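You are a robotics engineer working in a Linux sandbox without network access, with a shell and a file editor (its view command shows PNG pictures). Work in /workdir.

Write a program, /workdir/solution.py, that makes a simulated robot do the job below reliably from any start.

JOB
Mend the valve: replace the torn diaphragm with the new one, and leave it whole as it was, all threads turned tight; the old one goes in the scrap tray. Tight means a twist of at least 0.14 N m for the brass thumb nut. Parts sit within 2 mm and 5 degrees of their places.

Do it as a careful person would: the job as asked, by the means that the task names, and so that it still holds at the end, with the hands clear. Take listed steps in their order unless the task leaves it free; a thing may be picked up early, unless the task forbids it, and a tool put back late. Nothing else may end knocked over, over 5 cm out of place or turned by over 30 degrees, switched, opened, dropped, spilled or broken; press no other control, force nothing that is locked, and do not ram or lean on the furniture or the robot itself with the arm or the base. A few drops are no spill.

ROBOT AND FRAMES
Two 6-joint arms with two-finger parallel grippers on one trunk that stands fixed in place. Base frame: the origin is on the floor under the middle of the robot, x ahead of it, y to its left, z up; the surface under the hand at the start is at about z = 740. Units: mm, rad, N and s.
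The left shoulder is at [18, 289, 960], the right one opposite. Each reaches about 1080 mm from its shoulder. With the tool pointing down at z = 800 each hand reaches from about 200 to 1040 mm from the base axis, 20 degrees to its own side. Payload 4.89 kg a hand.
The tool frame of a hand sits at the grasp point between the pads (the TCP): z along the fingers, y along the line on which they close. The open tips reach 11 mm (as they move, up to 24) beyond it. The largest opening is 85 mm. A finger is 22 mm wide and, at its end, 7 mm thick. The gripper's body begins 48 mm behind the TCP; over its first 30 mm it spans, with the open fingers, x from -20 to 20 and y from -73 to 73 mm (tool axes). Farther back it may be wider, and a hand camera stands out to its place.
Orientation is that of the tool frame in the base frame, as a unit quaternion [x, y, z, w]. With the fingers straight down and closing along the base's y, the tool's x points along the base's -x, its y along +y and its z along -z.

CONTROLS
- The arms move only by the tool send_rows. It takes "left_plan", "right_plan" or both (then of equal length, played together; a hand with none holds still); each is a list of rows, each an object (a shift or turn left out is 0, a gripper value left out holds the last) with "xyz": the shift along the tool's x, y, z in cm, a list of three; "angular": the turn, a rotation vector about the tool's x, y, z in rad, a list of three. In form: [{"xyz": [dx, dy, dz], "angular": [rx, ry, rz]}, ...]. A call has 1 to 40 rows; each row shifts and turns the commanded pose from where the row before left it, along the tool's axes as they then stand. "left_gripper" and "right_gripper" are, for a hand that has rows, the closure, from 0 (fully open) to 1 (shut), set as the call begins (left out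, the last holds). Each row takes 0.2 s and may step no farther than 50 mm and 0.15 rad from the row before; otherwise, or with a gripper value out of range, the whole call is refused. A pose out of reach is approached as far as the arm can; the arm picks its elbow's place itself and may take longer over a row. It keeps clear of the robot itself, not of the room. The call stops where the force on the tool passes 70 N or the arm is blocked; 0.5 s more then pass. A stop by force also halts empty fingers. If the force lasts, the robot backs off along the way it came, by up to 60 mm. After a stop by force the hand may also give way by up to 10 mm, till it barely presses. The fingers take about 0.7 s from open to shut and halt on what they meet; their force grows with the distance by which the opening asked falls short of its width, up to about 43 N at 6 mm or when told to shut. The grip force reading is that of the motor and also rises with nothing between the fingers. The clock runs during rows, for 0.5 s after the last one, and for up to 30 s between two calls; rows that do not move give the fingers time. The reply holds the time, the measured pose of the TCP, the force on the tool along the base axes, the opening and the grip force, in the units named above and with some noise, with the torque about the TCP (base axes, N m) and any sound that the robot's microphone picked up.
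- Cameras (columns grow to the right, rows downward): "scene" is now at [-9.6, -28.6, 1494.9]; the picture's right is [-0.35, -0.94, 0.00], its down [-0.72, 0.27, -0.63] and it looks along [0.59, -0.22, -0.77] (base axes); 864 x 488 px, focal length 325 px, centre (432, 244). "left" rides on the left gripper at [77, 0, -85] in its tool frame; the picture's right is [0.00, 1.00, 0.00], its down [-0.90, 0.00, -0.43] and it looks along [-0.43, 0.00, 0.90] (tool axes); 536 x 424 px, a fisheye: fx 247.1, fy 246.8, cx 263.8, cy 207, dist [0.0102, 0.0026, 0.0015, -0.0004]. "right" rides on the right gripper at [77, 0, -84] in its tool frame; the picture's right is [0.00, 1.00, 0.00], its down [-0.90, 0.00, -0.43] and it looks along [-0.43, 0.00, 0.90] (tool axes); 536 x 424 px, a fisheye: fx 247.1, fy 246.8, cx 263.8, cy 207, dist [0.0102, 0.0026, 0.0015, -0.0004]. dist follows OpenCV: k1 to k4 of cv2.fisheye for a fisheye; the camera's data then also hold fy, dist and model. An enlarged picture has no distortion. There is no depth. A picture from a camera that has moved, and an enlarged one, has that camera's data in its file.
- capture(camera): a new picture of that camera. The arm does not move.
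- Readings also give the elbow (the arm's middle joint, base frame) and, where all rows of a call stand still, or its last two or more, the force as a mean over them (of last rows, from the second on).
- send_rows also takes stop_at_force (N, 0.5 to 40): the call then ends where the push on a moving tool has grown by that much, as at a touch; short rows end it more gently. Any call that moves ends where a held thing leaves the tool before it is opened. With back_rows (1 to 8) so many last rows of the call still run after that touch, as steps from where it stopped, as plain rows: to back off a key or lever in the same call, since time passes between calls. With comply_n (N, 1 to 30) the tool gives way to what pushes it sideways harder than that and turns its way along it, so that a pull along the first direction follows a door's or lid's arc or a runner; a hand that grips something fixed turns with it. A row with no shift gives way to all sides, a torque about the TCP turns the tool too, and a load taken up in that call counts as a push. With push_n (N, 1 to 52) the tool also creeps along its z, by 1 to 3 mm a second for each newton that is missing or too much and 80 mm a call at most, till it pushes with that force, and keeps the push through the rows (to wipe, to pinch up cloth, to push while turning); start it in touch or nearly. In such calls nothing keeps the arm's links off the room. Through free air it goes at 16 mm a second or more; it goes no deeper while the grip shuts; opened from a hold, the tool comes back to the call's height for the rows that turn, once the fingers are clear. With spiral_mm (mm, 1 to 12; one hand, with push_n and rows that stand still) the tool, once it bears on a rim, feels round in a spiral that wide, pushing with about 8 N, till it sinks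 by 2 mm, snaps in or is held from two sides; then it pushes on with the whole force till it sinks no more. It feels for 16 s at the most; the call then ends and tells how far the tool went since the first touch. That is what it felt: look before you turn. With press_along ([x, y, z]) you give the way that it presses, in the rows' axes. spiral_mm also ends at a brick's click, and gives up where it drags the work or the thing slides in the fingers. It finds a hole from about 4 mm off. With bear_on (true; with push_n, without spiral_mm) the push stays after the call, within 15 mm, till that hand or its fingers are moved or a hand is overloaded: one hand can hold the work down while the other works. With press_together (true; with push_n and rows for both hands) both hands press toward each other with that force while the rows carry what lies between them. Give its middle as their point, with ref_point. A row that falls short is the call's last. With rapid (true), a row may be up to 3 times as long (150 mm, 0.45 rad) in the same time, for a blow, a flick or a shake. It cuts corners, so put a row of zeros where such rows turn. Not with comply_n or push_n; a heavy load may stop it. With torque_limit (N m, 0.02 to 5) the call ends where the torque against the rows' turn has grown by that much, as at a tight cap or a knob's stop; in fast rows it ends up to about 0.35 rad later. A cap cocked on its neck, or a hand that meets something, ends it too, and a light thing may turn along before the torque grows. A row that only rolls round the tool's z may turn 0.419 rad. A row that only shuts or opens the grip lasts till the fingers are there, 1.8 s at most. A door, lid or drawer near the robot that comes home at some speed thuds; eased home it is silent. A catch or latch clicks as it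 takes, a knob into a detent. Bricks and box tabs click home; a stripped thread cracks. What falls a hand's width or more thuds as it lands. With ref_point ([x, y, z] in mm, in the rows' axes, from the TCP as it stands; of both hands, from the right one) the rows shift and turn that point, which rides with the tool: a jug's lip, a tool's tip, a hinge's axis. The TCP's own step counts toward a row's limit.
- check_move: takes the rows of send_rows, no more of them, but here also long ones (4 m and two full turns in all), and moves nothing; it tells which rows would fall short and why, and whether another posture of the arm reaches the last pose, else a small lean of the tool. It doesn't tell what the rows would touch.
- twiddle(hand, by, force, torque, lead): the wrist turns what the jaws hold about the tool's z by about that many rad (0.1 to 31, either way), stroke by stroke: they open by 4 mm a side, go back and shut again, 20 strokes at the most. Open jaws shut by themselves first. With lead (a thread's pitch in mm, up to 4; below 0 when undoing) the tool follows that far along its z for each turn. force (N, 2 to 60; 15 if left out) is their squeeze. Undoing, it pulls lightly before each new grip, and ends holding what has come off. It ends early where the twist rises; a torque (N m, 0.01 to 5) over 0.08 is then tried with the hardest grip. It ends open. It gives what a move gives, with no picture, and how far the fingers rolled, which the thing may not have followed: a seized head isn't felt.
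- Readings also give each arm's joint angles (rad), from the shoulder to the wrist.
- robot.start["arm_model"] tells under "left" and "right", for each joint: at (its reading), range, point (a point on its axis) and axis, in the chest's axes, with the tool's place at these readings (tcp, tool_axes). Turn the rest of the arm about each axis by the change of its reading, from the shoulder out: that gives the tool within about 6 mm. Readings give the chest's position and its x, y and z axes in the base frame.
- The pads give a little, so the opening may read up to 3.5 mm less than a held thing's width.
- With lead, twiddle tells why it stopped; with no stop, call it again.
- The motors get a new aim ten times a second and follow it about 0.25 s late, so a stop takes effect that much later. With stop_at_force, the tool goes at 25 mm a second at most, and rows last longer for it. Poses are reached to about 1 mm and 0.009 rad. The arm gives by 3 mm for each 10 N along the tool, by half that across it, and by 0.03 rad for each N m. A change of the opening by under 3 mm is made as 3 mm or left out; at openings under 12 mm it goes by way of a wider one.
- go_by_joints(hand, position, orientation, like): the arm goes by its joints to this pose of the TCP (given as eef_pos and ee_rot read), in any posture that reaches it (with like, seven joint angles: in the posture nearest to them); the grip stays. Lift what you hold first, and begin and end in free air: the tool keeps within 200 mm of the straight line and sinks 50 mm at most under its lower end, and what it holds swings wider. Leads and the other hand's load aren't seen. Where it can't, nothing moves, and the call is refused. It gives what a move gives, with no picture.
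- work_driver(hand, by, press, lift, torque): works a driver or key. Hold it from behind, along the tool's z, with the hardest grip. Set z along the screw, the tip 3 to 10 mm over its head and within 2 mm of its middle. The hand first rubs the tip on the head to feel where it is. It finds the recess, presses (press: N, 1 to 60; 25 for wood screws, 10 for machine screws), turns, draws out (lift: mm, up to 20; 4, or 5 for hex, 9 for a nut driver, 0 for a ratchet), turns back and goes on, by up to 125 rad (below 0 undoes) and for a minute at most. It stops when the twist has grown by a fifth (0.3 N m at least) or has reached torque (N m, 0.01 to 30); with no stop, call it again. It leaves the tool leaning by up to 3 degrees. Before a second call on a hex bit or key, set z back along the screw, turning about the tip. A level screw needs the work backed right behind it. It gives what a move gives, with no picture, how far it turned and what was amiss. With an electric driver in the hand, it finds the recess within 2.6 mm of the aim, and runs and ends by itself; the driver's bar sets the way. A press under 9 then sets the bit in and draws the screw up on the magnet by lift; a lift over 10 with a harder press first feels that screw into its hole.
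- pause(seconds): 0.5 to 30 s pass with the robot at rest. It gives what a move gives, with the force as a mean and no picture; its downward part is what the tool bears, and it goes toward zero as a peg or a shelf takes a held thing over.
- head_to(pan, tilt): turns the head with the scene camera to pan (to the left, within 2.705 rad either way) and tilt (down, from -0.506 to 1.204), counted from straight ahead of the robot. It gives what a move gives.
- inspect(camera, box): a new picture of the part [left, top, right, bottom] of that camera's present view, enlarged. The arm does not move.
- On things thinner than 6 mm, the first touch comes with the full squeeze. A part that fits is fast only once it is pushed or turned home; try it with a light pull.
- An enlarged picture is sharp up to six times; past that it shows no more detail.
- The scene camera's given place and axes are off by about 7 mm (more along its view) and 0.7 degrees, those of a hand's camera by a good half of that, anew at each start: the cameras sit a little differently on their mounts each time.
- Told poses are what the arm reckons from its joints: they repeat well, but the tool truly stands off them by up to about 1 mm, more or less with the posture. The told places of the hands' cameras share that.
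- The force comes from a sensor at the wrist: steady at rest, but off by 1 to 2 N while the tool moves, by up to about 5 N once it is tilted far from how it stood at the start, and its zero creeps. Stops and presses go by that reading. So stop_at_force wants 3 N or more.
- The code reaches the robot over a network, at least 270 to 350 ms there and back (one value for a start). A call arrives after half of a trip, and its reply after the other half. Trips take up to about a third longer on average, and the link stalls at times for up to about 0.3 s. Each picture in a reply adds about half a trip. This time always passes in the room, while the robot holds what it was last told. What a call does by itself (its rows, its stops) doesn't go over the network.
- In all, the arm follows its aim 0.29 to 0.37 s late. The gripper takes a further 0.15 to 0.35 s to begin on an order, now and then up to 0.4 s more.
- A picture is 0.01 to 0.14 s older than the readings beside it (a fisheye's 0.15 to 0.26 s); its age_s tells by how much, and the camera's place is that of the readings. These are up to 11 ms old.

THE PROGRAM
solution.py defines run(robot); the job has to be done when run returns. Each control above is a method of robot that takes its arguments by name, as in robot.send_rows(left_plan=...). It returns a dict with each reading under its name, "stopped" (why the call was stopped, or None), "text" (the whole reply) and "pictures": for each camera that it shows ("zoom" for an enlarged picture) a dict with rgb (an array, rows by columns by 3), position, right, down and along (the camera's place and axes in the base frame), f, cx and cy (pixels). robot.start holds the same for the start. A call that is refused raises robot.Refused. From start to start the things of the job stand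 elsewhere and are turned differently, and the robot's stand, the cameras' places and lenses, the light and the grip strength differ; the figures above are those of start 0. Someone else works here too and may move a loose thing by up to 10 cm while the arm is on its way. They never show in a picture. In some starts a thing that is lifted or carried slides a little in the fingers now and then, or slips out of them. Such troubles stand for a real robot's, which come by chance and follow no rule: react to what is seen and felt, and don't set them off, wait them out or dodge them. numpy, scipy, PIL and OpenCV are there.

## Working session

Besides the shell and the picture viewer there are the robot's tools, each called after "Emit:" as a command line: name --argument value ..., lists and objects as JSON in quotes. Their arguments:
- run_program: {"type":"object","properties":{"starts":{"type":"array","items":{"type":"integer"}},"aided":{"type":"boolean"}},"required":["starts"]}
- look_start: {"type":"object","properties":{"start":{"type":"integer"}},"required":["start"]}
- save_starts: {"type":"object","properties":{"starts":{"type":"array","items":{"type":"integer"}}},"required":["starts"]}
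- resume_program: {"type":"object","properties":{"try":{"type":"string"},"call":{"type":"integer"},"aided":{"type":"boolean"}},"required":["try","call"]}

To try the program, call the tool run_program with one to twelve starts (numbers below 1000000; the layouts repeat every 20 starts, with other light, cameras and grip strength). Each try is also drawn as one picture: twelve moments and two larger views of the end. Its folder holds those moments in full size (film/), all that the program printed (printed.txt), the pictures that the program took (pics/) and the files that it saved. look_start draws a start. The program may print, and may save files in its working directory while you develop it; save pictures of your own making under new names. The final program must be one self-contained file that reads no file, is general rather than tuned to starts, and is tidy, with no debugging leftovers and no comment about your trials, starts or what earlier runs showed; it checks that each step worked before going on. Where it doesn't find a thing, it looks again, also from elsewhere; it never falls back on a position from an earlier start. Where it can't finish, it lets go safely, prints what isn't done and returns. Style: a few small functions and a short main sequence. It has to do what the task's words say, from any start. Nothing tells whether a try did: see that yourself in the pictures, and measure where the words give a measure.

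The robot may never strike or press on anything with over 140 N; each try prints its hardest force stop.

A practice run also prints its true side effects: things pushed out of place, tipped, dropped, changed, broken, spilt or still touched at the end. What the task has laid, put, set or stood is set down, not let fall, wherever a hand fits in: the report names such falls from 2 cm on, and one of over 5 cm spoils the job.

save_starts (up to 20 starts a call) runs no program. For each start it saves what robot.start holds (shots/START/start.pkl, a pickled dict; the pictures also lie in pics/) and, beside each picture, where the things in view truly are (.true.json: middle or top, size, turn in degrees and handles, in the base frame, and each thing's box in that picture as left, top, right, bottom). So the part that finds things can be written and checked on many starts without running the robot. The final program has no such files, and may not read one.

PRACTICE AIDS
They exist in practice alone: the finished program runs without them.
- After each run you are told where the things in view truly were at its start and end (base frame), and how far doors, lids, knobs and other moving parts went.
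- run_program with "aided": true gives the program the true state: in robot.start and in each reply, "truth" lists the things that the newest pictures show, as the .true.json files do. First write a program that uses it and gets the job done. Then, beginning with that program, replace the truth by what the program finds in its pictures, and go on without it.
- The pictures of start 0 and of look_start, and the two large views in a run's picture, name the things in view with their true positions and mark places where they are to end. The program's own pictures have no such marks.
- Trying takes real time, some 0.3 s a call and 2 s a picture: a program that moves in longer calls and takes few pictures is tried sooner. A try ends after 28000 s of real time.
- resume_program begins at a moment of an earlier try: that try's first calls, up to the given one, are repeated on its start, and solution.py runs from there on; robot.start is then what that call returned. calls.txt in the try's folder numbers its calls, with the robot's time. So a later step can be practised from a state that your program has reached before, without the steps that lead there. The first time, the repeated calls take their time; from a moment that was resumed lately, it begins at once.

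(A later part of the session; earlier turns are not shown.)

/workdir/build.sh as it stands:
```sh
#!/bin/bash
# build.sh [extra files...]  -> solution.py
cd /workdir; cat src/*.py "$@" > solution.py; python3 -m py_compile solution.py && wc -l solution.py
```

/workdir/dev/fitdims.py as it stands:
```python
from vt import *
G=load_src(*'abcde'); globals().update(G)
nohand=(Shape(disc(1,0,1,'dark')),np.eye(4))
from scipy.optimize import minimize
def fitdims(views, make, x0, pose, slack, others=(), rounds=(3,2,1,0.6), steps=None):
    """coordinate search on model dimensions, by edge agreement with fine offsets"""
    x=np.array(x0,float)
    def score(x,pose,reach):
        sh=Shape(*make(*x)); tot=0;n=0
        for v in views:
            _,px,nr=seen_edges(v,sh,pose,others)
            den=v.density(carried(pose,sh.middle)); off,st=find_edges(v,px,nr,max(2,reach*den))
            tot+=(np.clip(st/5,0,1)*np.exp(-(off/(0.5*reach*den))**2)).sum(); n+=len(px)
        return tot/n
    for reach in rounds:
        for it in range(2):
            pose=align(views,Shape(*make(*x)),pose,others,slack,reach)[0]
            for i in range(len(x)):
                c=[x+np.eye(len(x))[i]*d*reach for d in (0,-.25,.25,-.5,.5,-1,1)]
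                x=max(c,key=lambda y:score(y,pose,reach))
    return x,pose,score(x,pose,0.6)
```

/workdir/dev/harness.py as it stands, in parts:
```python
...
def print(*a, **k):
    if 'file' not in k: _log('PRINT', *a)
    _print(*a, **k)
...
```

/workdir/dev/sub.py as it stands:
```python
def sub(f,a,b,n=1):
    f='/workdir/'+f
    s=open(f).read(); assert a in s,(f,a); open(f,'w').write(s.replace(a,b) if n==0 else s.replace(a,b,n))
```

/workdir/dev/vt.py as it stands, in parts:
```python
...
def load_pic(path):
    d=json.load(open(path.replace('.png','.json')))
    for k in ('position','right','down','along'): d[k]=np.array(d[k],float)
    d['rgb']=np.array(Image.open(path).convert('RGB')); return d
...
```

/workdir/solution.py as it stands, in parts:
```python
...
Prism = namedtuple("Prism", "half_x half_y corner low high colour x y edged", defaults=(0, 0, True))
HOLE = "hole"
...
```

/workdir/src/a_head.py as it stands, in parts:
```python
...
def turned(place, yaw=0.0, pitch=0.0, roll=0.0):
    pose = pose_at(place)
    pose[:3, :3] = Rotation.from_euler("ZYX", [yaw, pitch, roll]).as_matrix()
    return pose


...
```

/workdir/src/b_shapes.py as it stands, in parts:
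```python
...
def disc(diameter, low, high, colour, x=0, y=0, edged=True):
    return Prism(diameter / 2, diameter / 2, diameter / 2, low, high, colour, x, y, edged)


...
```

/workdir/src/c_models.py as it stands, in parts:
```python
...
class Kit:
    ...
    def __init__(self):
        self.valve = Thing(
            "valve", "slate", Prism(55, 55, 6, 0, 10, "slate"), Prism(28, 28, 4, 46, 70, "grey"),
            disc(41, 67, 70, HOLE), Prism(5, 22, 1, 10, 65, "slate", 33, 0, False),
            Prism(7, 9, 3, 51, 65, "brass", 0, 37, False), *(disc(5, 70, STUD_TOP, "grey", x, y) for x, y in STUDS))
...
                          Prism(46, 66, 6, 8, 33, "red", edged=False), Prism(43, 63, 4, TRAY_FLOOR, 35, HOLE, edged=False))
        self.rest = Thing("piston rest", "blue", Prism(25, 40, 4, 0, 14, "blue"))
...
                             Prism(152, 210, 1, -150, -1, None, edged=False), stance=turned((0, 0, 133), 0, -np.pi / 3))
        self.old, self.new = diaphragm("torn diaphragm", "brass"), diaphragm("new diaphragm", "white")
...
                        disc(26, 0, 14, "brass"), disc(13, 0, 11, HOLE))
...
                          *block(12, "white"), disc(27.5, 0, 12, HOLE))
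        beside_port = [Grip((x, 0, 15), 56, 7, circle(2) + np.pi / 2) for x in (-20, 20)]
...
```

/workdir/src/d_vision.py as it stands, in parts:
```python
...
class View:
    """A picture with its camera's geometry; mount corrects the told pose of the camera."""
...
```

View /workdir/pics/a.png

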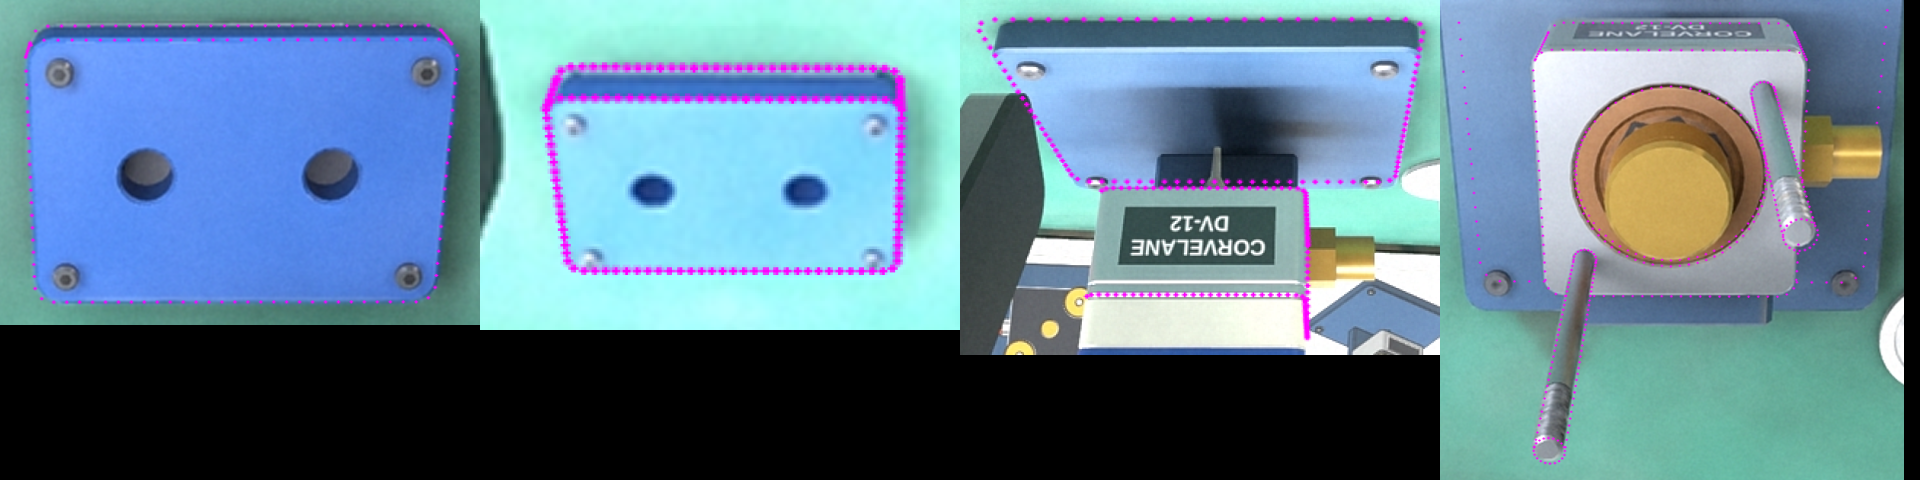

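```bash
cd /workdir/dev; cat > t7.py <<'E'
from fitdims import *
m=np.load('mount0.npy')
v=[View(load_pic(f'/workdir/runs/{f}_zoom.png'),m,nohand) for f in ('007_start0/pics/181','007_start0/pics/170','008_start0/pics/183','015_start0/pics/024')]
mk=lambda a,b,h:[Prism(a,b,6,0,h,'slate'),Prism(28,28,4,42,112,'grey',edged=False)]
for x0 in (60,62): print(fitdims(v,mk,(x0,x0,9),turned((569.6,-50.3,740.4)),(.3,.3,0,0,0,0),rounds=(2,1,.6))[::2])
E
python3 t7.py; python3 - <<'E'
from sub import sub
f='src/c_models.py'
sub(f,'Prism(55, 55, 6, 0, 10, "slate"), Prism(28, 28, 4, 46, 70, "grey")','Prism(60, 60, 6, 0, 8, "slate"), Prism(28, 28, 4, 42, 70, "grey")')
sub(f,'disc(41, 67, 70, HOLE), Prism(5, 22, 1, 10, 65,','disc(42, 67, 70, HOLE), Prism(5, 24, 1, 8, 66,')
sub(f,'Prism(7, 9, 3, 51, 65, "brass", 0, 37, False)','Prism(7, 10, 3, 49, 64, "brass", 0, 38, False)')
sub(f,'Prism(25, 40, 4, 0, 14, "blue")','Prism(30, 45, 4, 0, 12, "blue")')
E
cd ..; echo "_DEV['dump']=True" > dev/s_dump.py; ./build.sh dev/harness.py dev/s_dump.py
```

```text
(array([59.4 , 59.85,  8.6 ]), np.float64(0.41980171521517573))
(array([59.35, 62.35,  9.35]), np.float64(0.35147528551984386))
1436 solution.py
```

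Emit:
run_program --starts '[4]' --aided true

```text
start 4: the program ran to its end; ended at 767 s after 336 calls; force stops 0; side effects: none; picture: runs/018_start4/film.png
truly, at the start (base frame, mm): new diaphragm middle [713.0, -16.0, 747.0], turned -118.0 degrees; guide plate middle [620.0, -50.0, 816.0], turned -90.0 degrees; air cylinder middle [620.0, -56.0, 837.0], turned -90.0 degrees; valve cover middle [620.0, -50.0, 862.0], turned -90.0 degrees; brass thumb nut middle [601.0, -31.0, 879.0], turned -90.0 degrees; brass thumb nut middle [639.0, -69.0, 879.0], turned -90.0 degrees; scrap top [670.0, -350.0, 744.0], turned -90.0 degrees; scrap tray middle [670.0, -350.0, 757.0], turned -90.0 degrees; leaflet middle [862.0, 45.0, 873.0], turned -91.0 degrees
truly, at the end (base frame, mm): new diaphragm middle [713.0, -16.0, 747.0], turned -118.0 degrees; brass thrust pad middle [620.0, -50.0, 817.0], turned -90.0 degrees; guide plate middle [620.0, -50.0, 816.0], turned -90.0 degrees; air cylinder middle [461.0, 24.0, 755.0], turned -90.0 degrees; valve piston middle [460.0, 30.0, 761.0], turned -90.0 degrees; stroke sleeve middle [460.0, 30.0, 768.0], turned -90.0 degrees; valve cover middle [560.0, 90.0, 750.0], turned -90.0 degrees; brass thumb nut middle [500.0, -51.0, 747.0], turned -121.0 degrees; brass thumb nut middle [520.0, -130.0, 747.0], turned -81.0 degrees; torn diaphragm middle [620.0, -50.0, 814.0], turned -90.0 degrees; scrap top [670.0, -350.0, 744.0], turned -90.0 degrees
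Trying again: the guide plate does not come free.
Trying again: the guide plate does not come free.
Stopped: no hand can get at the guide plate.
Not done: take off the guide plate.
Not done: take off the thrust pad.
Not done: throw away the torn diaphragm.
Not done: put in the new diaphragm.
Not done: put in the thrust pad.
Not done: put in the guide plate.
Not done: put in the air cylinder.
Not done: check in the stroke sleeve.
Not done: put in the cover.
Not done: screw on the front thumb nut.
Not done: screw on the back thumb nut.
Not done: tighten the front thumb nut.
Not done: tighten the back thumb nut.
```

```bash
cd /workdir; d=$(ls -d runs/* | tail -1); cut -c1-210 $d/log.txt | head -90
```

```text
[   5     9s    15r] standing valve [710.92 114.12 750.  ] None agree [0.28 0.31] ov2
[   5     9s    22r] standing valve [635.79 -25.08 750.  ] at [624.06 -53.71 813.5 ] tilt 0.0 yaw -0.6 | err [  4.06  -3.71 -48.5 ] tilt 0 yaw -90.0 agree [0.57 0.63] ov4
[  21    58s    63r] calibrate right [620.13 -51.12 740.88] -0.57 [2.16 2.38 2.31] agree [0.83 0.86] ov9
[  37    94s    95r] calibrate left [620.05 -50.11 739.54] 0.44 [-1.23 -4.05 -3.58] agree [0.79 0.77] ov14
[  41   104s   104r] standing leaflet [815.2  112.33 883.  ] at [843.06  49.27 872.75] tilt 60.0 yaw -0.2 | err [-18.94   4.27  -0.25] tilt 0 yaw -91.0 agree [0.69 0.66] ov16
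[  41   104s   106r] standing scrap tray [ 684.16 -306.72  750.  ] at [ 670.68 -346.6   757.5 ] tilt 0.0 yaw -0.2 agree [0.74 0.71] ov18
[  41   104s   108r] standing piston rest [707.02 113.73 750.  ] at [709.47 121.53 746.  ] tilt 0.0 yaw 1.3 agree [0.9  0.99] ov20
[  54   137s   138r] recognise new diaphragm [707.31 -12.82 750.55] at [712.55 -16.16 746.38] tilt 1.2 yaw -114.7 | err [-0.45 -0.16 -0.62] tilt 0 yaw -118.0 agree [0.9  0.92] ov23
[  54   137s   138r] grasp front thumb nut left [600.9  -31.26 898.39] [-30.   0.   0.] 22
[  57   147s   147r] confirm front thumb nut 1 at [601.08 -31.14 879.04] tilt 0.0 yaw -0.9 | err [ 0.08 -0.14  0.04] tilt 0 yaw -90.0 True agree [0.94 0.94] ov24
[  65   166s   170r] stroke -1 o 22.0 F [0.2 2.4 0.2]  err [-0.1  -0.26 -0.27] tilt 0 yaw -140.0
[  75   186s   197r] stroke -1 o 22.0 F [0.  4.3 3.3]  err [-0.1  -0.26 -0.59] tilt 0 yaw 169.0
[  85   206s   221r] stroke -1 o 21.6 F [ 0.  -0.8  2.7]  err [-0.1  -0.26  0.1 ] tilt 0 yaw 117.0
[  95   227s   248r] stroke -1 o 20.5 F [ 0.6 -0.2 -0.1]  err [-0.1  -0.26 -0.21] tilt 0 yaw 61.0
[ 105   248s   269r] stroke -1 o 20.5 F [-0.1  0.   3. ]  err [-0.1  -0.26 -0.52] tilt 0 yaw 14.0
[ 115   267s   288r] stroke -1 o 20.5 F [-4.7 -1.1  0.3]  err [-0.1  -0.26 -0.84] tilt 0 yaw -32.0
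[ 125   287s   310r] stroke -1 o 20.5 F [0.1 1.  2.4]  err [-0.1  -0.26 -0.15] tilt 0 yaw -78.0
[ 135   306s   330r] stroke -1 o 20.5 F [ 0.3  0.3 -0.3]  err [-0.1  -0.26  0.04] tilt 0 yaw -121.0
[ 141   313s   343r] hold front thumb nut [-1.54 -0.22 20.94] lean -1.8  err [ 0.32 -0.2  -1.11] tilt 0 yaw -121.0 True agree [0.89 0.93] ov25
[ 143   321s   351r]    call send_rows left [500.7 -52.4 767.5] F [0.2, -0.6, 0.9] o 20.5 stopped in row 10 (left hand): the force on the tool changed by as muc 
[ 143   321s   351r] lower front thumb nut -0.92 xy [-0.45 -0.38] F [ 0.2 -0.6  0.9]
[ 148   325s   357r] confirm front thumb nut 1 at [500.16 -51.01 747.5 ] tilt 0.0 yaw -1.5 | err [ 0.16 -0.01  0.5 ] tilt 0 yaw -121.0 True agree [0.89 0.97] ov26
[ 148   325s   357r] ===== take_off front thumb nut at [500.16 -51.01 747.5 ] tilt 0.0 yaw -1.5 | err [ 0.16 -0.01  0.5 ] tilt 0 yaw -121.0
[ 148   325s   357r] grasp back thumb nut left [639.19 -68.97 898.39] [-30.   0.   0.] 22
[ 151   332s   364r] confirm back thumb nut 1 at [639.28 -68.98 879.04] tilt 0.0 yaw -0.2 | err [0.28 0.02 0.04] tilt 0 yaw -90.0 True agree [0.91 1.  ] ov27
[ 159   351s   387r] stroke -1 o 21.6 F [-0.1 -2.4  2.3]  err [ 0.19  0.03 -0.27] tilt 0 yaw -140.0
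[ 169   371s   412r] stroke -1 o 22.0 F [ 0.4  0.1 -0.9]  err [ 0.19  0.03 -0.59] tilt 0 yaw 169.0
[ 179   391s   435r] stroke -1 o 21.6 F [-0.2  0.1  2.7]  err [ 0.19  0.03 -0.9 ] tilt 0 yaw 118.0
[ 189   411s   458r] stroke -1 o 20.5 F [ 0.7 -0.3 -0.5]  err [ 0.19  0.03 -0.21] tilt 0 yaw 59.0
[ 199   431s   479r] stroke -1 o 20.5 F [-1.  -2.   2.2]  err [ 0.19  0.03 -0.52] tilt 0 yaw 12.0
[ 208   450s   497r] stroke -1 o 20.5 F [-0.8 -2.8  0.9]  err [ 0.19  0.03 -0.84] tilt 0 yaw -35.0
[ 218   470s   518r] stroke -1 o 20.5 F [ 1.1 -0.1 -0.6]  err [ 0.19  0.03 -0.15] tilt 0 yaw -80.0
[ 224   477s   532r] hold back thumb nut [-0.18 -0.49 19.69] lean -1.7  err [ 0.32  0.6  -1.67] tilt 0 yaw -80.0 True agree [0.84 0.96] ov28
[ 226   485s   540r]    call send_rows left [ 520.1 -130.9  766.1] F [0.6, 0.1, 1.1] o 20.5 stopped in row 10 (left hand): the force on the tool changed by as muc 
[ 226   485s   540r] lower back thumb nut -1.08 xy [0.02 0.12] F [0.6 0.1 1.1]
[ 231   489s   547r] confirm back thumb nut 1 at [ 520.22 -129.99  747.5 ] tilt 0.0 yaw -1.9 | err [0.22 0.01 0.5 ] tilt 0 yaw -81.0 True agree [0.88 1.  ] ov29
[ 231   489s   547r] ===== take_off back thumb nut at [ 520.22 -129.99  747.5 ] tilt 0.0 yaw -1.9 | err [0.22 0.01 0.5 ] tilt 0 yaw -81.0
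[ 231   489s   547r] grasp cover left [620.05 -50.11 874.27] [0.44 0.   0.  ] 56
[ 234   497s   553r] confirm cover 1 at [620.28 -50.14 861.79] tilt 0.0 yaw 0.5 | err [ 0.28 -0.14 -0.21] tilt 0 yaw -90.0 True agree [0.96 0.98] ov30
[ 245   515s   583r] hold cover [ 0.2  -0.29 11.86] lean 0.3  err [-0.2  -0.43  0.07] tilt 1 yaw -90.0 True agree [0.92 0.99] ov31
[ 247   523s   590r]    call send_rows left [560.4  89.5 761.6] F [0.2, 0.1, -0.3] o 56.2 stopped in row 10 (left hand): the force on the tool changed by as muc 
[ 247   523s   590r] lower cover -0.51 xy [ 0.1  -0.68] F [ 0.2  0.1 -0.3]
[ 252   527s   596r] confirm cover 1 at [559.66  89.78 750.25] tilt 0.0 yaw 0.6 | err [-0.34 -0.22  0.25] tilt 0 yaw -90.0 True agree [1.   0.99] ov32
[ 252   527s   596r] ===== take_off cover at [559.66  89.78 750.25] tilt 0.0 yaw 0.6 | err [-0.34 -0.22  0.25] tilt 0 yaw -90.0
[ 252   527s   596r] grasp air cylinder left [620.05 -50.11 845.27] [-89.56   0.     0.  ] 56
[ 255   533s   601r] confirm air cylinder 1 at [620.16 -55.76 836.54] tilt 0.0 yaw 0.5 | err [ 0.16  0.24 -0.46] tilt 0 yaw -90.0 True agree [1.   0.96] ov33
[ 268   558s   639r] hold air cylinder [-1.15 -0.34  9.16] lean 0.2  err [-0.2   0.01  0.03] tilt 0 yaw -90.0 True agree [0.88 0.95] ov34
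[ 270   566s   649r]    call send_rows left [460.6  30.1 764. ] F [0.6, -0.6, -1.2] o 56.2 stopped in row 10 (left hand): the force on the tool changed by as muc 
[ 270   566s   649r] lower air cylinder -0.16 xy [ 0.23 -0.91] F [ 0.6 -0.6 -1.2]
[ 275   570s   655r] confirm air cylinder 1 at [460.97  24.23 755.  ] tilt 0.0 yaw 0.9 | err [-0.03  0.23  0.  ] tilt 0 yaw -90.0 True agree [1.   0.96] ov35
[ 275   570s   655r] ===== take_off air cylinder at [460.97  24.23 755.  ] tilt 0.0 yaw 0.9 | err [-0.03  0.23  0.  ] tilt 0 yaw -90.0
[ 275   570s   656r] grasp guide plate left [609.94 -50.19 827.59] [-179.56   40.      0.  ] 56
[ 278   577s   662r] confirm guide plate 1 at [620.52 -50.26 815.54] tilt 0.0 yaw 0.4 | err [ 0.52 -0.26 -0.46] tilt 0 yaw -90.0 True agree [0.93 0.93] ov36
[ 285   591s   672r]    call send_rows left [611.3 -50.2 827.8] F [-3.4, 1.0, -0.7] o 56.2 stopped in row 4 (left hand): the force on the tool changed by as much 
[ 286   593s   674r] PRINT Trying again: the guide plate does not come free.
[ 300   626s   717r] recognise guide plate [630.09 -80.1  776.46] None agree [0.5  0.69] ov39
[ 309   665s   764r] recognise guide plate [621.37 -52.56 824.05] at [620.08 -50.16 814.57] tilt 0.2 yaw 0.5 | err [ 0.08 -0.16 -1.43] tilt 0 yaw -90.0 agree [0.9  0.86] ov42
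[ 309   665s   765r] grasp guide plate left [609.97 -50.25 826.61] [-179.52   40.      0.  ] 56
[ 312   691s   781r] confirm guide plate 1 at [620.56 -50.01 814.57] tilt 0.0 yaw 0.1 | err [ 0.56 -0.01 -1.43] tilt 0 yaw -90.0 True agree [0.96 0.95] ov43
[ 319   705s   792r]    call send_rows left [610.3 -50.  827.1] F [-1.4, -2.1, -0.3] o 56.2 stopped in row 5 (left hand): the force on the tool changed by as much 
[ 320   707s   794r] PRINT Trying again: the guide plate does not come free.
[ 334   740s   835r] recognise guide plate [629.88 -80.04 776.14] at [620.23 -68.03 795.78] tilt 97.9 yaw 90.9 | err [  0.23 -18.03 -20.22] tilt 0 yaw -90.0 agree [0.5  0.67] ov46
[ 334   740s   837r] best_grasp raised no hand can get at the guide plate
[ 334   740s   837r] take_off raised no hand can get at the guide plate
[ 334   740s   837r] PRINT Stopped: no hand can get at the guide plate.
[ 334   740s   837r] PRINT Not done: take off the guide plate.
[ 334   740s   837r] PRINT Not done: take off the thrust pad.
[ 334   740s   837r] PRINT Not done: throw away the torn diaphragm.
[ 334   740s   837r] PRINT Not done: put in the new diaphragm.
[ 334   740s   837r] PRINT Not done: put in the thrust pad.
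[ 334   740s   837r] PRINT Not done: put in the guide plate.
[ 334   740s   837r] PRINT Not done: put in the air cylinder.
[ 334   740s   837r] PRINT Not done: check in the stroke sleeve.
[ 334   740s   837r] PRINT Not done: put in the cover.
[ 334   740s   837r] PRINT Not done: screw on the front thumb nut.
[ 334   740s   837r] PRINT Not done: screw on the back thumb nut.
[ 334   740s   837r] PRINT Not done: tighten the front thumb nut.
[ 334   740s   837r] PRINT Not done: tighten the back thumb nut.
[ 336   767s   850r] end
```

```bash
cd /workdir && ls && wc -l src/*.py dev/*.py && cat src/a_head.py src/b_shapes.py src/c_models.py
```

```text
__pycache__
build.sh
dev
ls_truth.py
pics
runs
shots
solution.py
src
start0
   95 src/a_head.py
  119 src/b_shapes.py
  110 src/c_models.py
  203 src/d_vision.py
  146 src/e_arm.py
  236 src/f_cell.py
  371 src/g_handle.py
   74 src/h_job.py
   16 dev/e1.py
   23 dev/e10.py
   31 dev/e2.py
   37 dev/e3.py
   30 dev/e4.py
   32 dev/e5.py
   29 dev/e6.py
   30 dev/e7.py
   28 dev/e8.py
   28 dev/e9.py
   21 dev/fitdims.py
   81 dev/harness.py
   70 dev/lib0.py
    1 dev/s_dump.py
    2 dev/s_survey.py
   13 dev/sheet.py
    3 dev/sub.py
   22 dev/t1.py
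   16 dev/t2.py
   18 dev/t3.py
   31 dev/t4.py
   25 dev/t5.py
   21 dev/t6.py
    5 dev/t7.py
   26 dev/vt.py
 1993 total
"""Replace the diaphragm of the DV-12 dosing valve.

The hand cameras find each thing by fitting a model of it to their pictures. Every part is
looked at before it is gripped, in the hand before it is fitted, and after it is let go; one
that is missing or has slipped is searched for and picked up again.

Lengths are in mm, and poses are 4x4 matrices in the robot's base frame.
"""
from collections import namedtuple
from functools import lru_cache
from itertools import product

import cv2
import numpy as np
from scipy.optimize import least_squares
from scipy.spatial.transform import Rotation

BENCH = 740.0
UP = np.array([0.0, 0.0, 1.0])


class Trouble(Exception):
    """A step went wrong and may be tried again."""


class Stuck(Exception):
    """The job cannot go on."""


# ---------------------------------------------------------------- poses

def pose_at(place=(0, 0, 0), turn=(0, 0, 0)):
    """The pose with that origin, turned by that rotation vector."""
    pose = np.eye(4)
    pose[:3, :3] = Rotation.from_rotvec(turn).as_matrix()
    pose[:3, 3] = place
    return pose


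def turned(place, yaw=0.0, pitch=0.0, roll=0.0):
    pose = pose_at(place)
    pose[:3, :3] = Rotation.from_euler("ZYX", [yaw, pitch, roll]).as_matrix()
    return pose


def spun(pose, angle):
    return pose @ pose_at(turn=(0, 0, angle))


def shifted(pose, by):
    return pose_at(by) @ pose


def carried(pose, points):
    """Points of the pose's own frame, in the frame that the pose is given in."""
    return np.asarray(points, float) @ pose[:3, :3].T + pose[:3, 3]


def local(pose, points):
    return (np.asarray(points, float) - pose[:3, 3]) @ pose[:3, :3]


def nudged(pose, step, axes, pivot):
    """The pose shifted by step[:3] and turned about its point pivot by step[3:], along the axes."""
    out = pose_at(turn=axes @ step[3:]) @ pose
    return shifted(out, carried(pose, pivot) - carried(out, pivot) + axes @ step[:3])


def yaw_of(pose):
    return np.arctan2(pose[1, 0] - pose[0, 1], pose[0, 0] + pose[1, 1])


def tilt_of(pose):
    return np.arccos(np.clip(pose[2, 2], -1, 1))


def wrapped(angle):
    return (angle + np.pi) % (2 * np.pi) - np.pi


def gap(a, b):
    """The level distance between two places."""
    return np.hypot(a[0] - b[0], a[1] - b[1])


def lattice(halves, step):
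    """Points at that spacing in a box round the origin."""
    ticks = [np.arange(-round(half / step), round(half / step) + 1) * step for half in halves]
    return np.stack(np.meshgrid(*ticks), -1).reshape(-1, 3)


def circle(count):
    return np.arange(count) * 2 * np.pi / count


# ---------------------------------------------------------------- shapes

# An upright prism with rounded corners. Its colour is a name, None if unknown, or HOLE
# for a cut-out. The edges of one that is not edged are not looked for in pictures.
Prism = namedtuple("Prism", "half_x half_y corner low high colour x y edged", defaults=(0, 0, True))
HOLE = "hole"


def disc(diameter, low, high, colour, x=0, y=0, edged=True):
    return Prism(diameter / 2, diameter / 2, diameter / 2, low, high, colour, x, y, edged)


def prism_distance(prism, points, longer=0.0):
    dx = np.abs(points[..., 0] - prism.x) - prism.half_x + prism.corner
    dy = np.abs(points[..., 1] - prism.y) - prism.half_y + prism.corner
    side = np.hypot(np.maximum(dx, 0), np.maximum(dy, 0)) + np.minimum(np.maximum(dx, dy), 0)
    end = np.maximum(prism.low - points[..., 2], points[..., 2] - prism.high)
    return np.maximum(side - prism.corner, end - longer)


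def outline(prism):
    """Points about evenly spread round a prism, and the outward normals there."""
    inset = np.array([prism.half_x, prism.half_y]) - prism.corner
    arcs = []
    for quarter, signs in zip(circle(4), [(1, 1), (-1, 1), (-1, -1), (1, -1)]):
        angles = quarter + np.linspace(0, np.pi / 2, 12)
        arcs.append(prism.corner * np.c_[np.cos(angles), np.sin(angles)] + inset * signs)
    ring = np.vstack(arcs + [arcs[0][:1]]) + [prism.x, prism.y]
    run = np.r_[0, np.cumsum(np.linalg.norm(np.diff(ring, axis=0), axis=1))]
    ticks = np.linspace(0, run[-1], int(np.clip(run[-1] / 2, 20, 100)), endpoint=False)
    points = np.c_[np.interp(ticks, run, ring[:, 0]), np.interp(ticks, run, ring[:, 1])]
    along = np.roll(points, -1, 0) - np.roll(points, 1, 0)
    along /= np.linalg.norm(along, axis=1, keepdims=True)
    return points, np.c_[along[:, 1], -along[:, 0]]


def at_height(points, z):
    return np.c_[points, np.broadcast_to(z, len(points))]


def filling(prism, step):
    """Points that fill a prism, its faces included."""
    spans = [(prism.x - prism.half_x, prism.x + prism.half_x),
             (prism.y - prism.half_y, prism.y + prism.half_y), (prism.low, prism.high)]
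    ticks = [np.linspace(a, b, int(np.ceil((b - a) / step)) + 1) for a, b in spans]
    points = np.stack(np.meshgrid(*ticks), -1).reshape(-1, 3)
    return points[prism_distance(prism, points) < 0.2 * step]


class Shape:
    """A rigid thing made of prisms."""

    def __init__(self, *prisms):
        self.prisms = prisms
        self.solids = [p for p in prisms if p.colour != HOLE]
        self.holes = [p for p in prisms if p.colour == HOLE]
        self.rings = [(p, *outline(p)) for p in prisms]
        self.rims = [(p, np.vstack([at_height(ring, p.low), at_height(ring, p.high)]))
                     for p, ring, _ in self.rings if p.colour != HOLE]
        self.hull = np.vstack([rim for _, rim in self.rims])
        faces = [z for p in self.solids if p.colour for z in (p.low, p.high)]
        self.middle = (min(faces) + max(faces)) / 2 * UP
        self.radius = np.linalg.norm(self.hull - self.middle, axis=1).max()

    def distance(self, points):
        far = np.min([prism_distance(p, points) for p in self.solids], axis=0)
        for hole in self.holes:
            far = np.maximum(far, -prism_distance(hole, points, longer=0.5))
        return far

    def edges(self, eye):
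        """Points on the rims and on the side contours as seen from eye, with their directions."""
        points, ways = [], []
        for p, ring, normal in self.rings:
            if not p.edged:
                continue
            for z in (p.low, p.high):
                points.append(at_height(ring, z))
                ways.append(at_height(normal[:, ::-1] * [-1, 1], 0))
            facing = np.einsum("ij,ij->i", eye[:2] - ring, normal) > 0
            for k in np.flatnonzero((facing != np.roll(facing, 1)) & (p.colour != HOLE)):
                heights = np.arange(p.low + 1, p.high - 0.5, 2)
                points.append(at_height(np.tile(ring[k], (len(heights), 1)), heights))
                ways.append(np.tile(UP, (len(heights), 1)))
        return np.vstack(points), np.vstack(ways)

    @lru_cache(None)
    def skin(self):
        """Points on the bare faces, and the name of the colour at each."""
        found, colours = [], []
        for p, ring, normal in self.rings:
            if p.colour in (HOLE, None):
                continue
            ring, normal, centre = ring[::4], normal[::4], np.array([p.x, p.y])
            faces = [(at_height(ring, (p.low + p.high) / 2), at_height(normal, 0))]
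            for (z, outward), share in product([(p.low, -UP), (p.high, UP)], (0.4, 0.65, 0.88)):
                faces.append((at_height(centre + (ring - centre) * share, z), outward))
            for points, outward in faces:
                bare = (self.distance(points + 0.3 * outward) > 0) & (self.distance(points - 0.3 * outward) < 0)
                found.append(points[bare])
                colours += [p.colour] * bare.sum()
        return np.vstack(found), np.array(colours)


def in_sight(eye, points, bodies):
    """Which points no body (shape, pose) hides from the eye."""
    length = np.linalg.norm(eye - points, axis=1, keepdims=True)
    way = (eye - points) / length
    steps = np.minimum(np.r_[0.6, 1.2, 2:12:2, 12:60:4, 60:170:7], length)
    trail = points[:, None] + steps[..., None] * way[:, None]
    free = np.ones(len(points), bool)
    for shape, pose in bodies:
        aside = np.linalg.norm(np.cross(carried(pose, shape.middle) - points, way), axis=1)
        near = free & (aside < shape.radius)
        if near.any():
            free[near] = shape.distance(local(pose, trail[near])).min(axis=1) > -0.15
    return free


# ---------------------------------------------------------------- the things of the job

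# A way to hold a part: the point between the pads, the part's width there, how far the tips
# reach past that point, and the directions in which the jaws may close (all in its own frame).
Grip = namedtuple("Grip", "point width depth ways")
STUDS = [(-19, 19), (19, -19)]
STUD_TOP, THREAD_PITCH = 140, 0.8
TRAY_FLOOR = 4
ROUND = circle(24)


class Thing:
    """Something on the bench. stance is how it stands on its spot; its pose is None while unknown."""

    def __init__(self, name, colour, *prisms, stance=np.eye(4)):
        self.name, self.colour, self.shape, self.stance = name, colour, Shape(*prisms), stance
        self.pose = None

    @property
    def place(self):
        return carried(self.pose, self.shape.middle)


class Part(Thing):
    """A loose part of the valve, with its seat there and the turns in which it fits.

    On its way down it first meets the valve entry mm above its seat, and stops rest mm above it.
    """

    def __init__(self, name, colour, seat, entry, spins, grips, *prisms, rest=0):
        super().__init__(name, colour, *prisms)
        self.seat, self.entry, self.rest, self.spins, self.grips = pose_at(seat), entry, rest, spins, grips
        self.round = spins is ROUND


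def block(high, colour):
    return [Prism(28, 28, 4, 0, high, colour)] + [disc(6.5, 0, high, HOLE, x, y) for x, y in STUDS]


def diaphragm(name, colour):
    grips = [Grip((0, 0, 10), 12, 5, ROUND), Grip((0, 0, 1.5), 40, 5, ROUND)]
    return Part(name, colour, (0, 0, 67), 3, ROUND, grips, disc(40, 0, 3, colour), disc(12, 3, 14, colour))


def thumb_nut(name, x, y):
    return Part(name, "brass", (x, y, 132), 3, ROUND, [Grip((0, 0, 11), 22, 8, ROUND)],
                disc(22, 7, 15, "brass"), disc(13, 0, 7, "brass"), disc(5, 0, 15, HOLE), rest=5)


class Kit:
    """The valve, its parts, and what else stands on the bench."""

    def __init__(self):
        self.valve = Thing(
            "valve", "slate", Prism(60, 60, 6, 0, 8, "slate"), Prism(28, 28, 4, 42, 70, "grey"),
            disc(42, 67, 70, HOLE), Prism(5, 24, 1, 8, 66, "slate", 33, 0, False),
            Prism(7, 10, 3, 49, 64, "brass", 0, 38, False), *(disc(5, 70, STUD_TOP, "grey", x, y) for x, y in STUDS))
        self.tray = Thing("scrap tray", "red", Prism(50, 70, 8, 33, 35, "red"), Prism(43, 63, 6, 0, 2, "red"),
                          Prism(46, 66, 6, 8, 33, "red", edged=False), Prism(43, 63, 4, TRAY_FLOOR, 35, HOLE, edged=False))
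        self.rest = Thing("piston rest", "blue", Prism(30, 45, 4, 0, 12, "blue"))
        self.leaflet = Thing("leaflet", "white", Prism(152, 210, 1, -1, 0, "white"),
                             Prism(152, 210, 1, -150, -1, None, edged=False), stance=turned((0, 0, 133), 0, -np.pi / 3))
        self.old, self.new = diaphragm("torn diaphragm", "brass"), diaphragm("new diaphragm", "white")
        self.pad = Part("thrust pad", "brass", (0, 0, 70), 11, ROUND, [Grip((0, 0, 8), 26, 5, ROUND)],
                        disc(26, 0, 14, "brass"), disc(13, 0, 11, HOLE))
        self.guide = Part("guide plate", "white", (0, 0, 70), 70, circle(2), [Grip((0, 0, 6), 56, 4, circle(4))],
                          *block(12, "white"), disc(27.5, 0, 12, HOLE))
        beside_port = [Grip((x, 0, 15), 56, 7, circle(2) + np.pi / 2) for x in (-20, 20)]
        self.cylinder = Part("air cylinder", "blue", (0, 0, 82), 58, circle(1), [Grip((0, 0, 15), 56, 11, circle(2))] + beside_port,
                             *block(30, "blue"), disc(34, 11, 30, HOLE), disc(11, 0, 11, HOLE),
                             Prism(5.5, 5.5, 1, 10, 21, "red", 0, -33.5, False))
        self.piston = Part("piston", "grey", (0, 0, 84), 18, ROUND, [Grip((0, 0, 37), 12, 5, ROUND)],
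                           disc(10, 0, 10, "grey"), disc(33, 10, 19, "grey"), disc(12, 19, 42, "grey"))
        self.sleeve = Part("stroke sleeve", "red", (0, 0, 103), 23, ROUND, [Grip((0, 0, 15), 22, 4, ROUND)],
                           disc(22, 0, 19, "red"), disc(13, 0, 19, HOLE))
        self.cover = Part("cover", "dark", (0, 0, 112), 28, circle(2), [Grip((0, 0, 10), 56, 7, circle(4))],
                          *block(20, "dark"), disc(12, 20, 20.5, "brass"), disc(24, 0, 15, HOLE))
        self.nuts = [thumb_nut(f"{which} thumb nut", x, y) for which, (x, y) in zip(("front", "back"), STUDS)]
        self.stack = [self.old, self.pad, self.guide, self.cylinder, self.piston, self.sleeve, self.cover, *self.nuts]
        self.things = [self.valve, self.tray, self.rest, self.leaflet, self.new, *self.stack]
        self.riders = [self.piston, self.sleeve]  # they stay in the cylinder when it is taken off
        self.shunned = []                         # places on the bench that proved not to be free

    def whole_valve(self):
        """The assembled valve as one thing."""
        prisms = list(self.valve.shape.solids[:4])
        for part in [self.guide, self.cylinder, self.cover, *self.nuts]:
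            x, y, z = part.seat[:3, 3]
            kept = part.shape.prisms if part in self.nuts else part.shape.solids
            prisms += [p._replace(x=p.x + x, y=p.y + y, low=p.low + z, high=p.high + z) for p in kept]
        return Thing("valve", "slate", *prisms)

    def seat(self, part):
        return self.valve.pose @ part.seat

    def bodies(self, *but):
        for rider in self.riders:
            carrier = self.cylinder.pose
            rider.pose = None if carrier is None else carrier @ np.linalg.inv(self.cylinder.seat) @ rider.seat
        return [(thing.shape, thing.pose) for thing in self.things if thing.pose is not None and thing not in but]

    def room(self, places, *but):
        """How far each place is from the nearest known thing, up to 100 mm."""
        room = np.full(len(places), 100.0)
        for shape, pose in self.bodies(*but):
            near = np.linalg.norm(places - carried(pose, shape.middle), axis=1) < shape.radius + 100
            room[near] = np.minimum(room[near], shape.distance(local(pose, places[near])))
        return room
```

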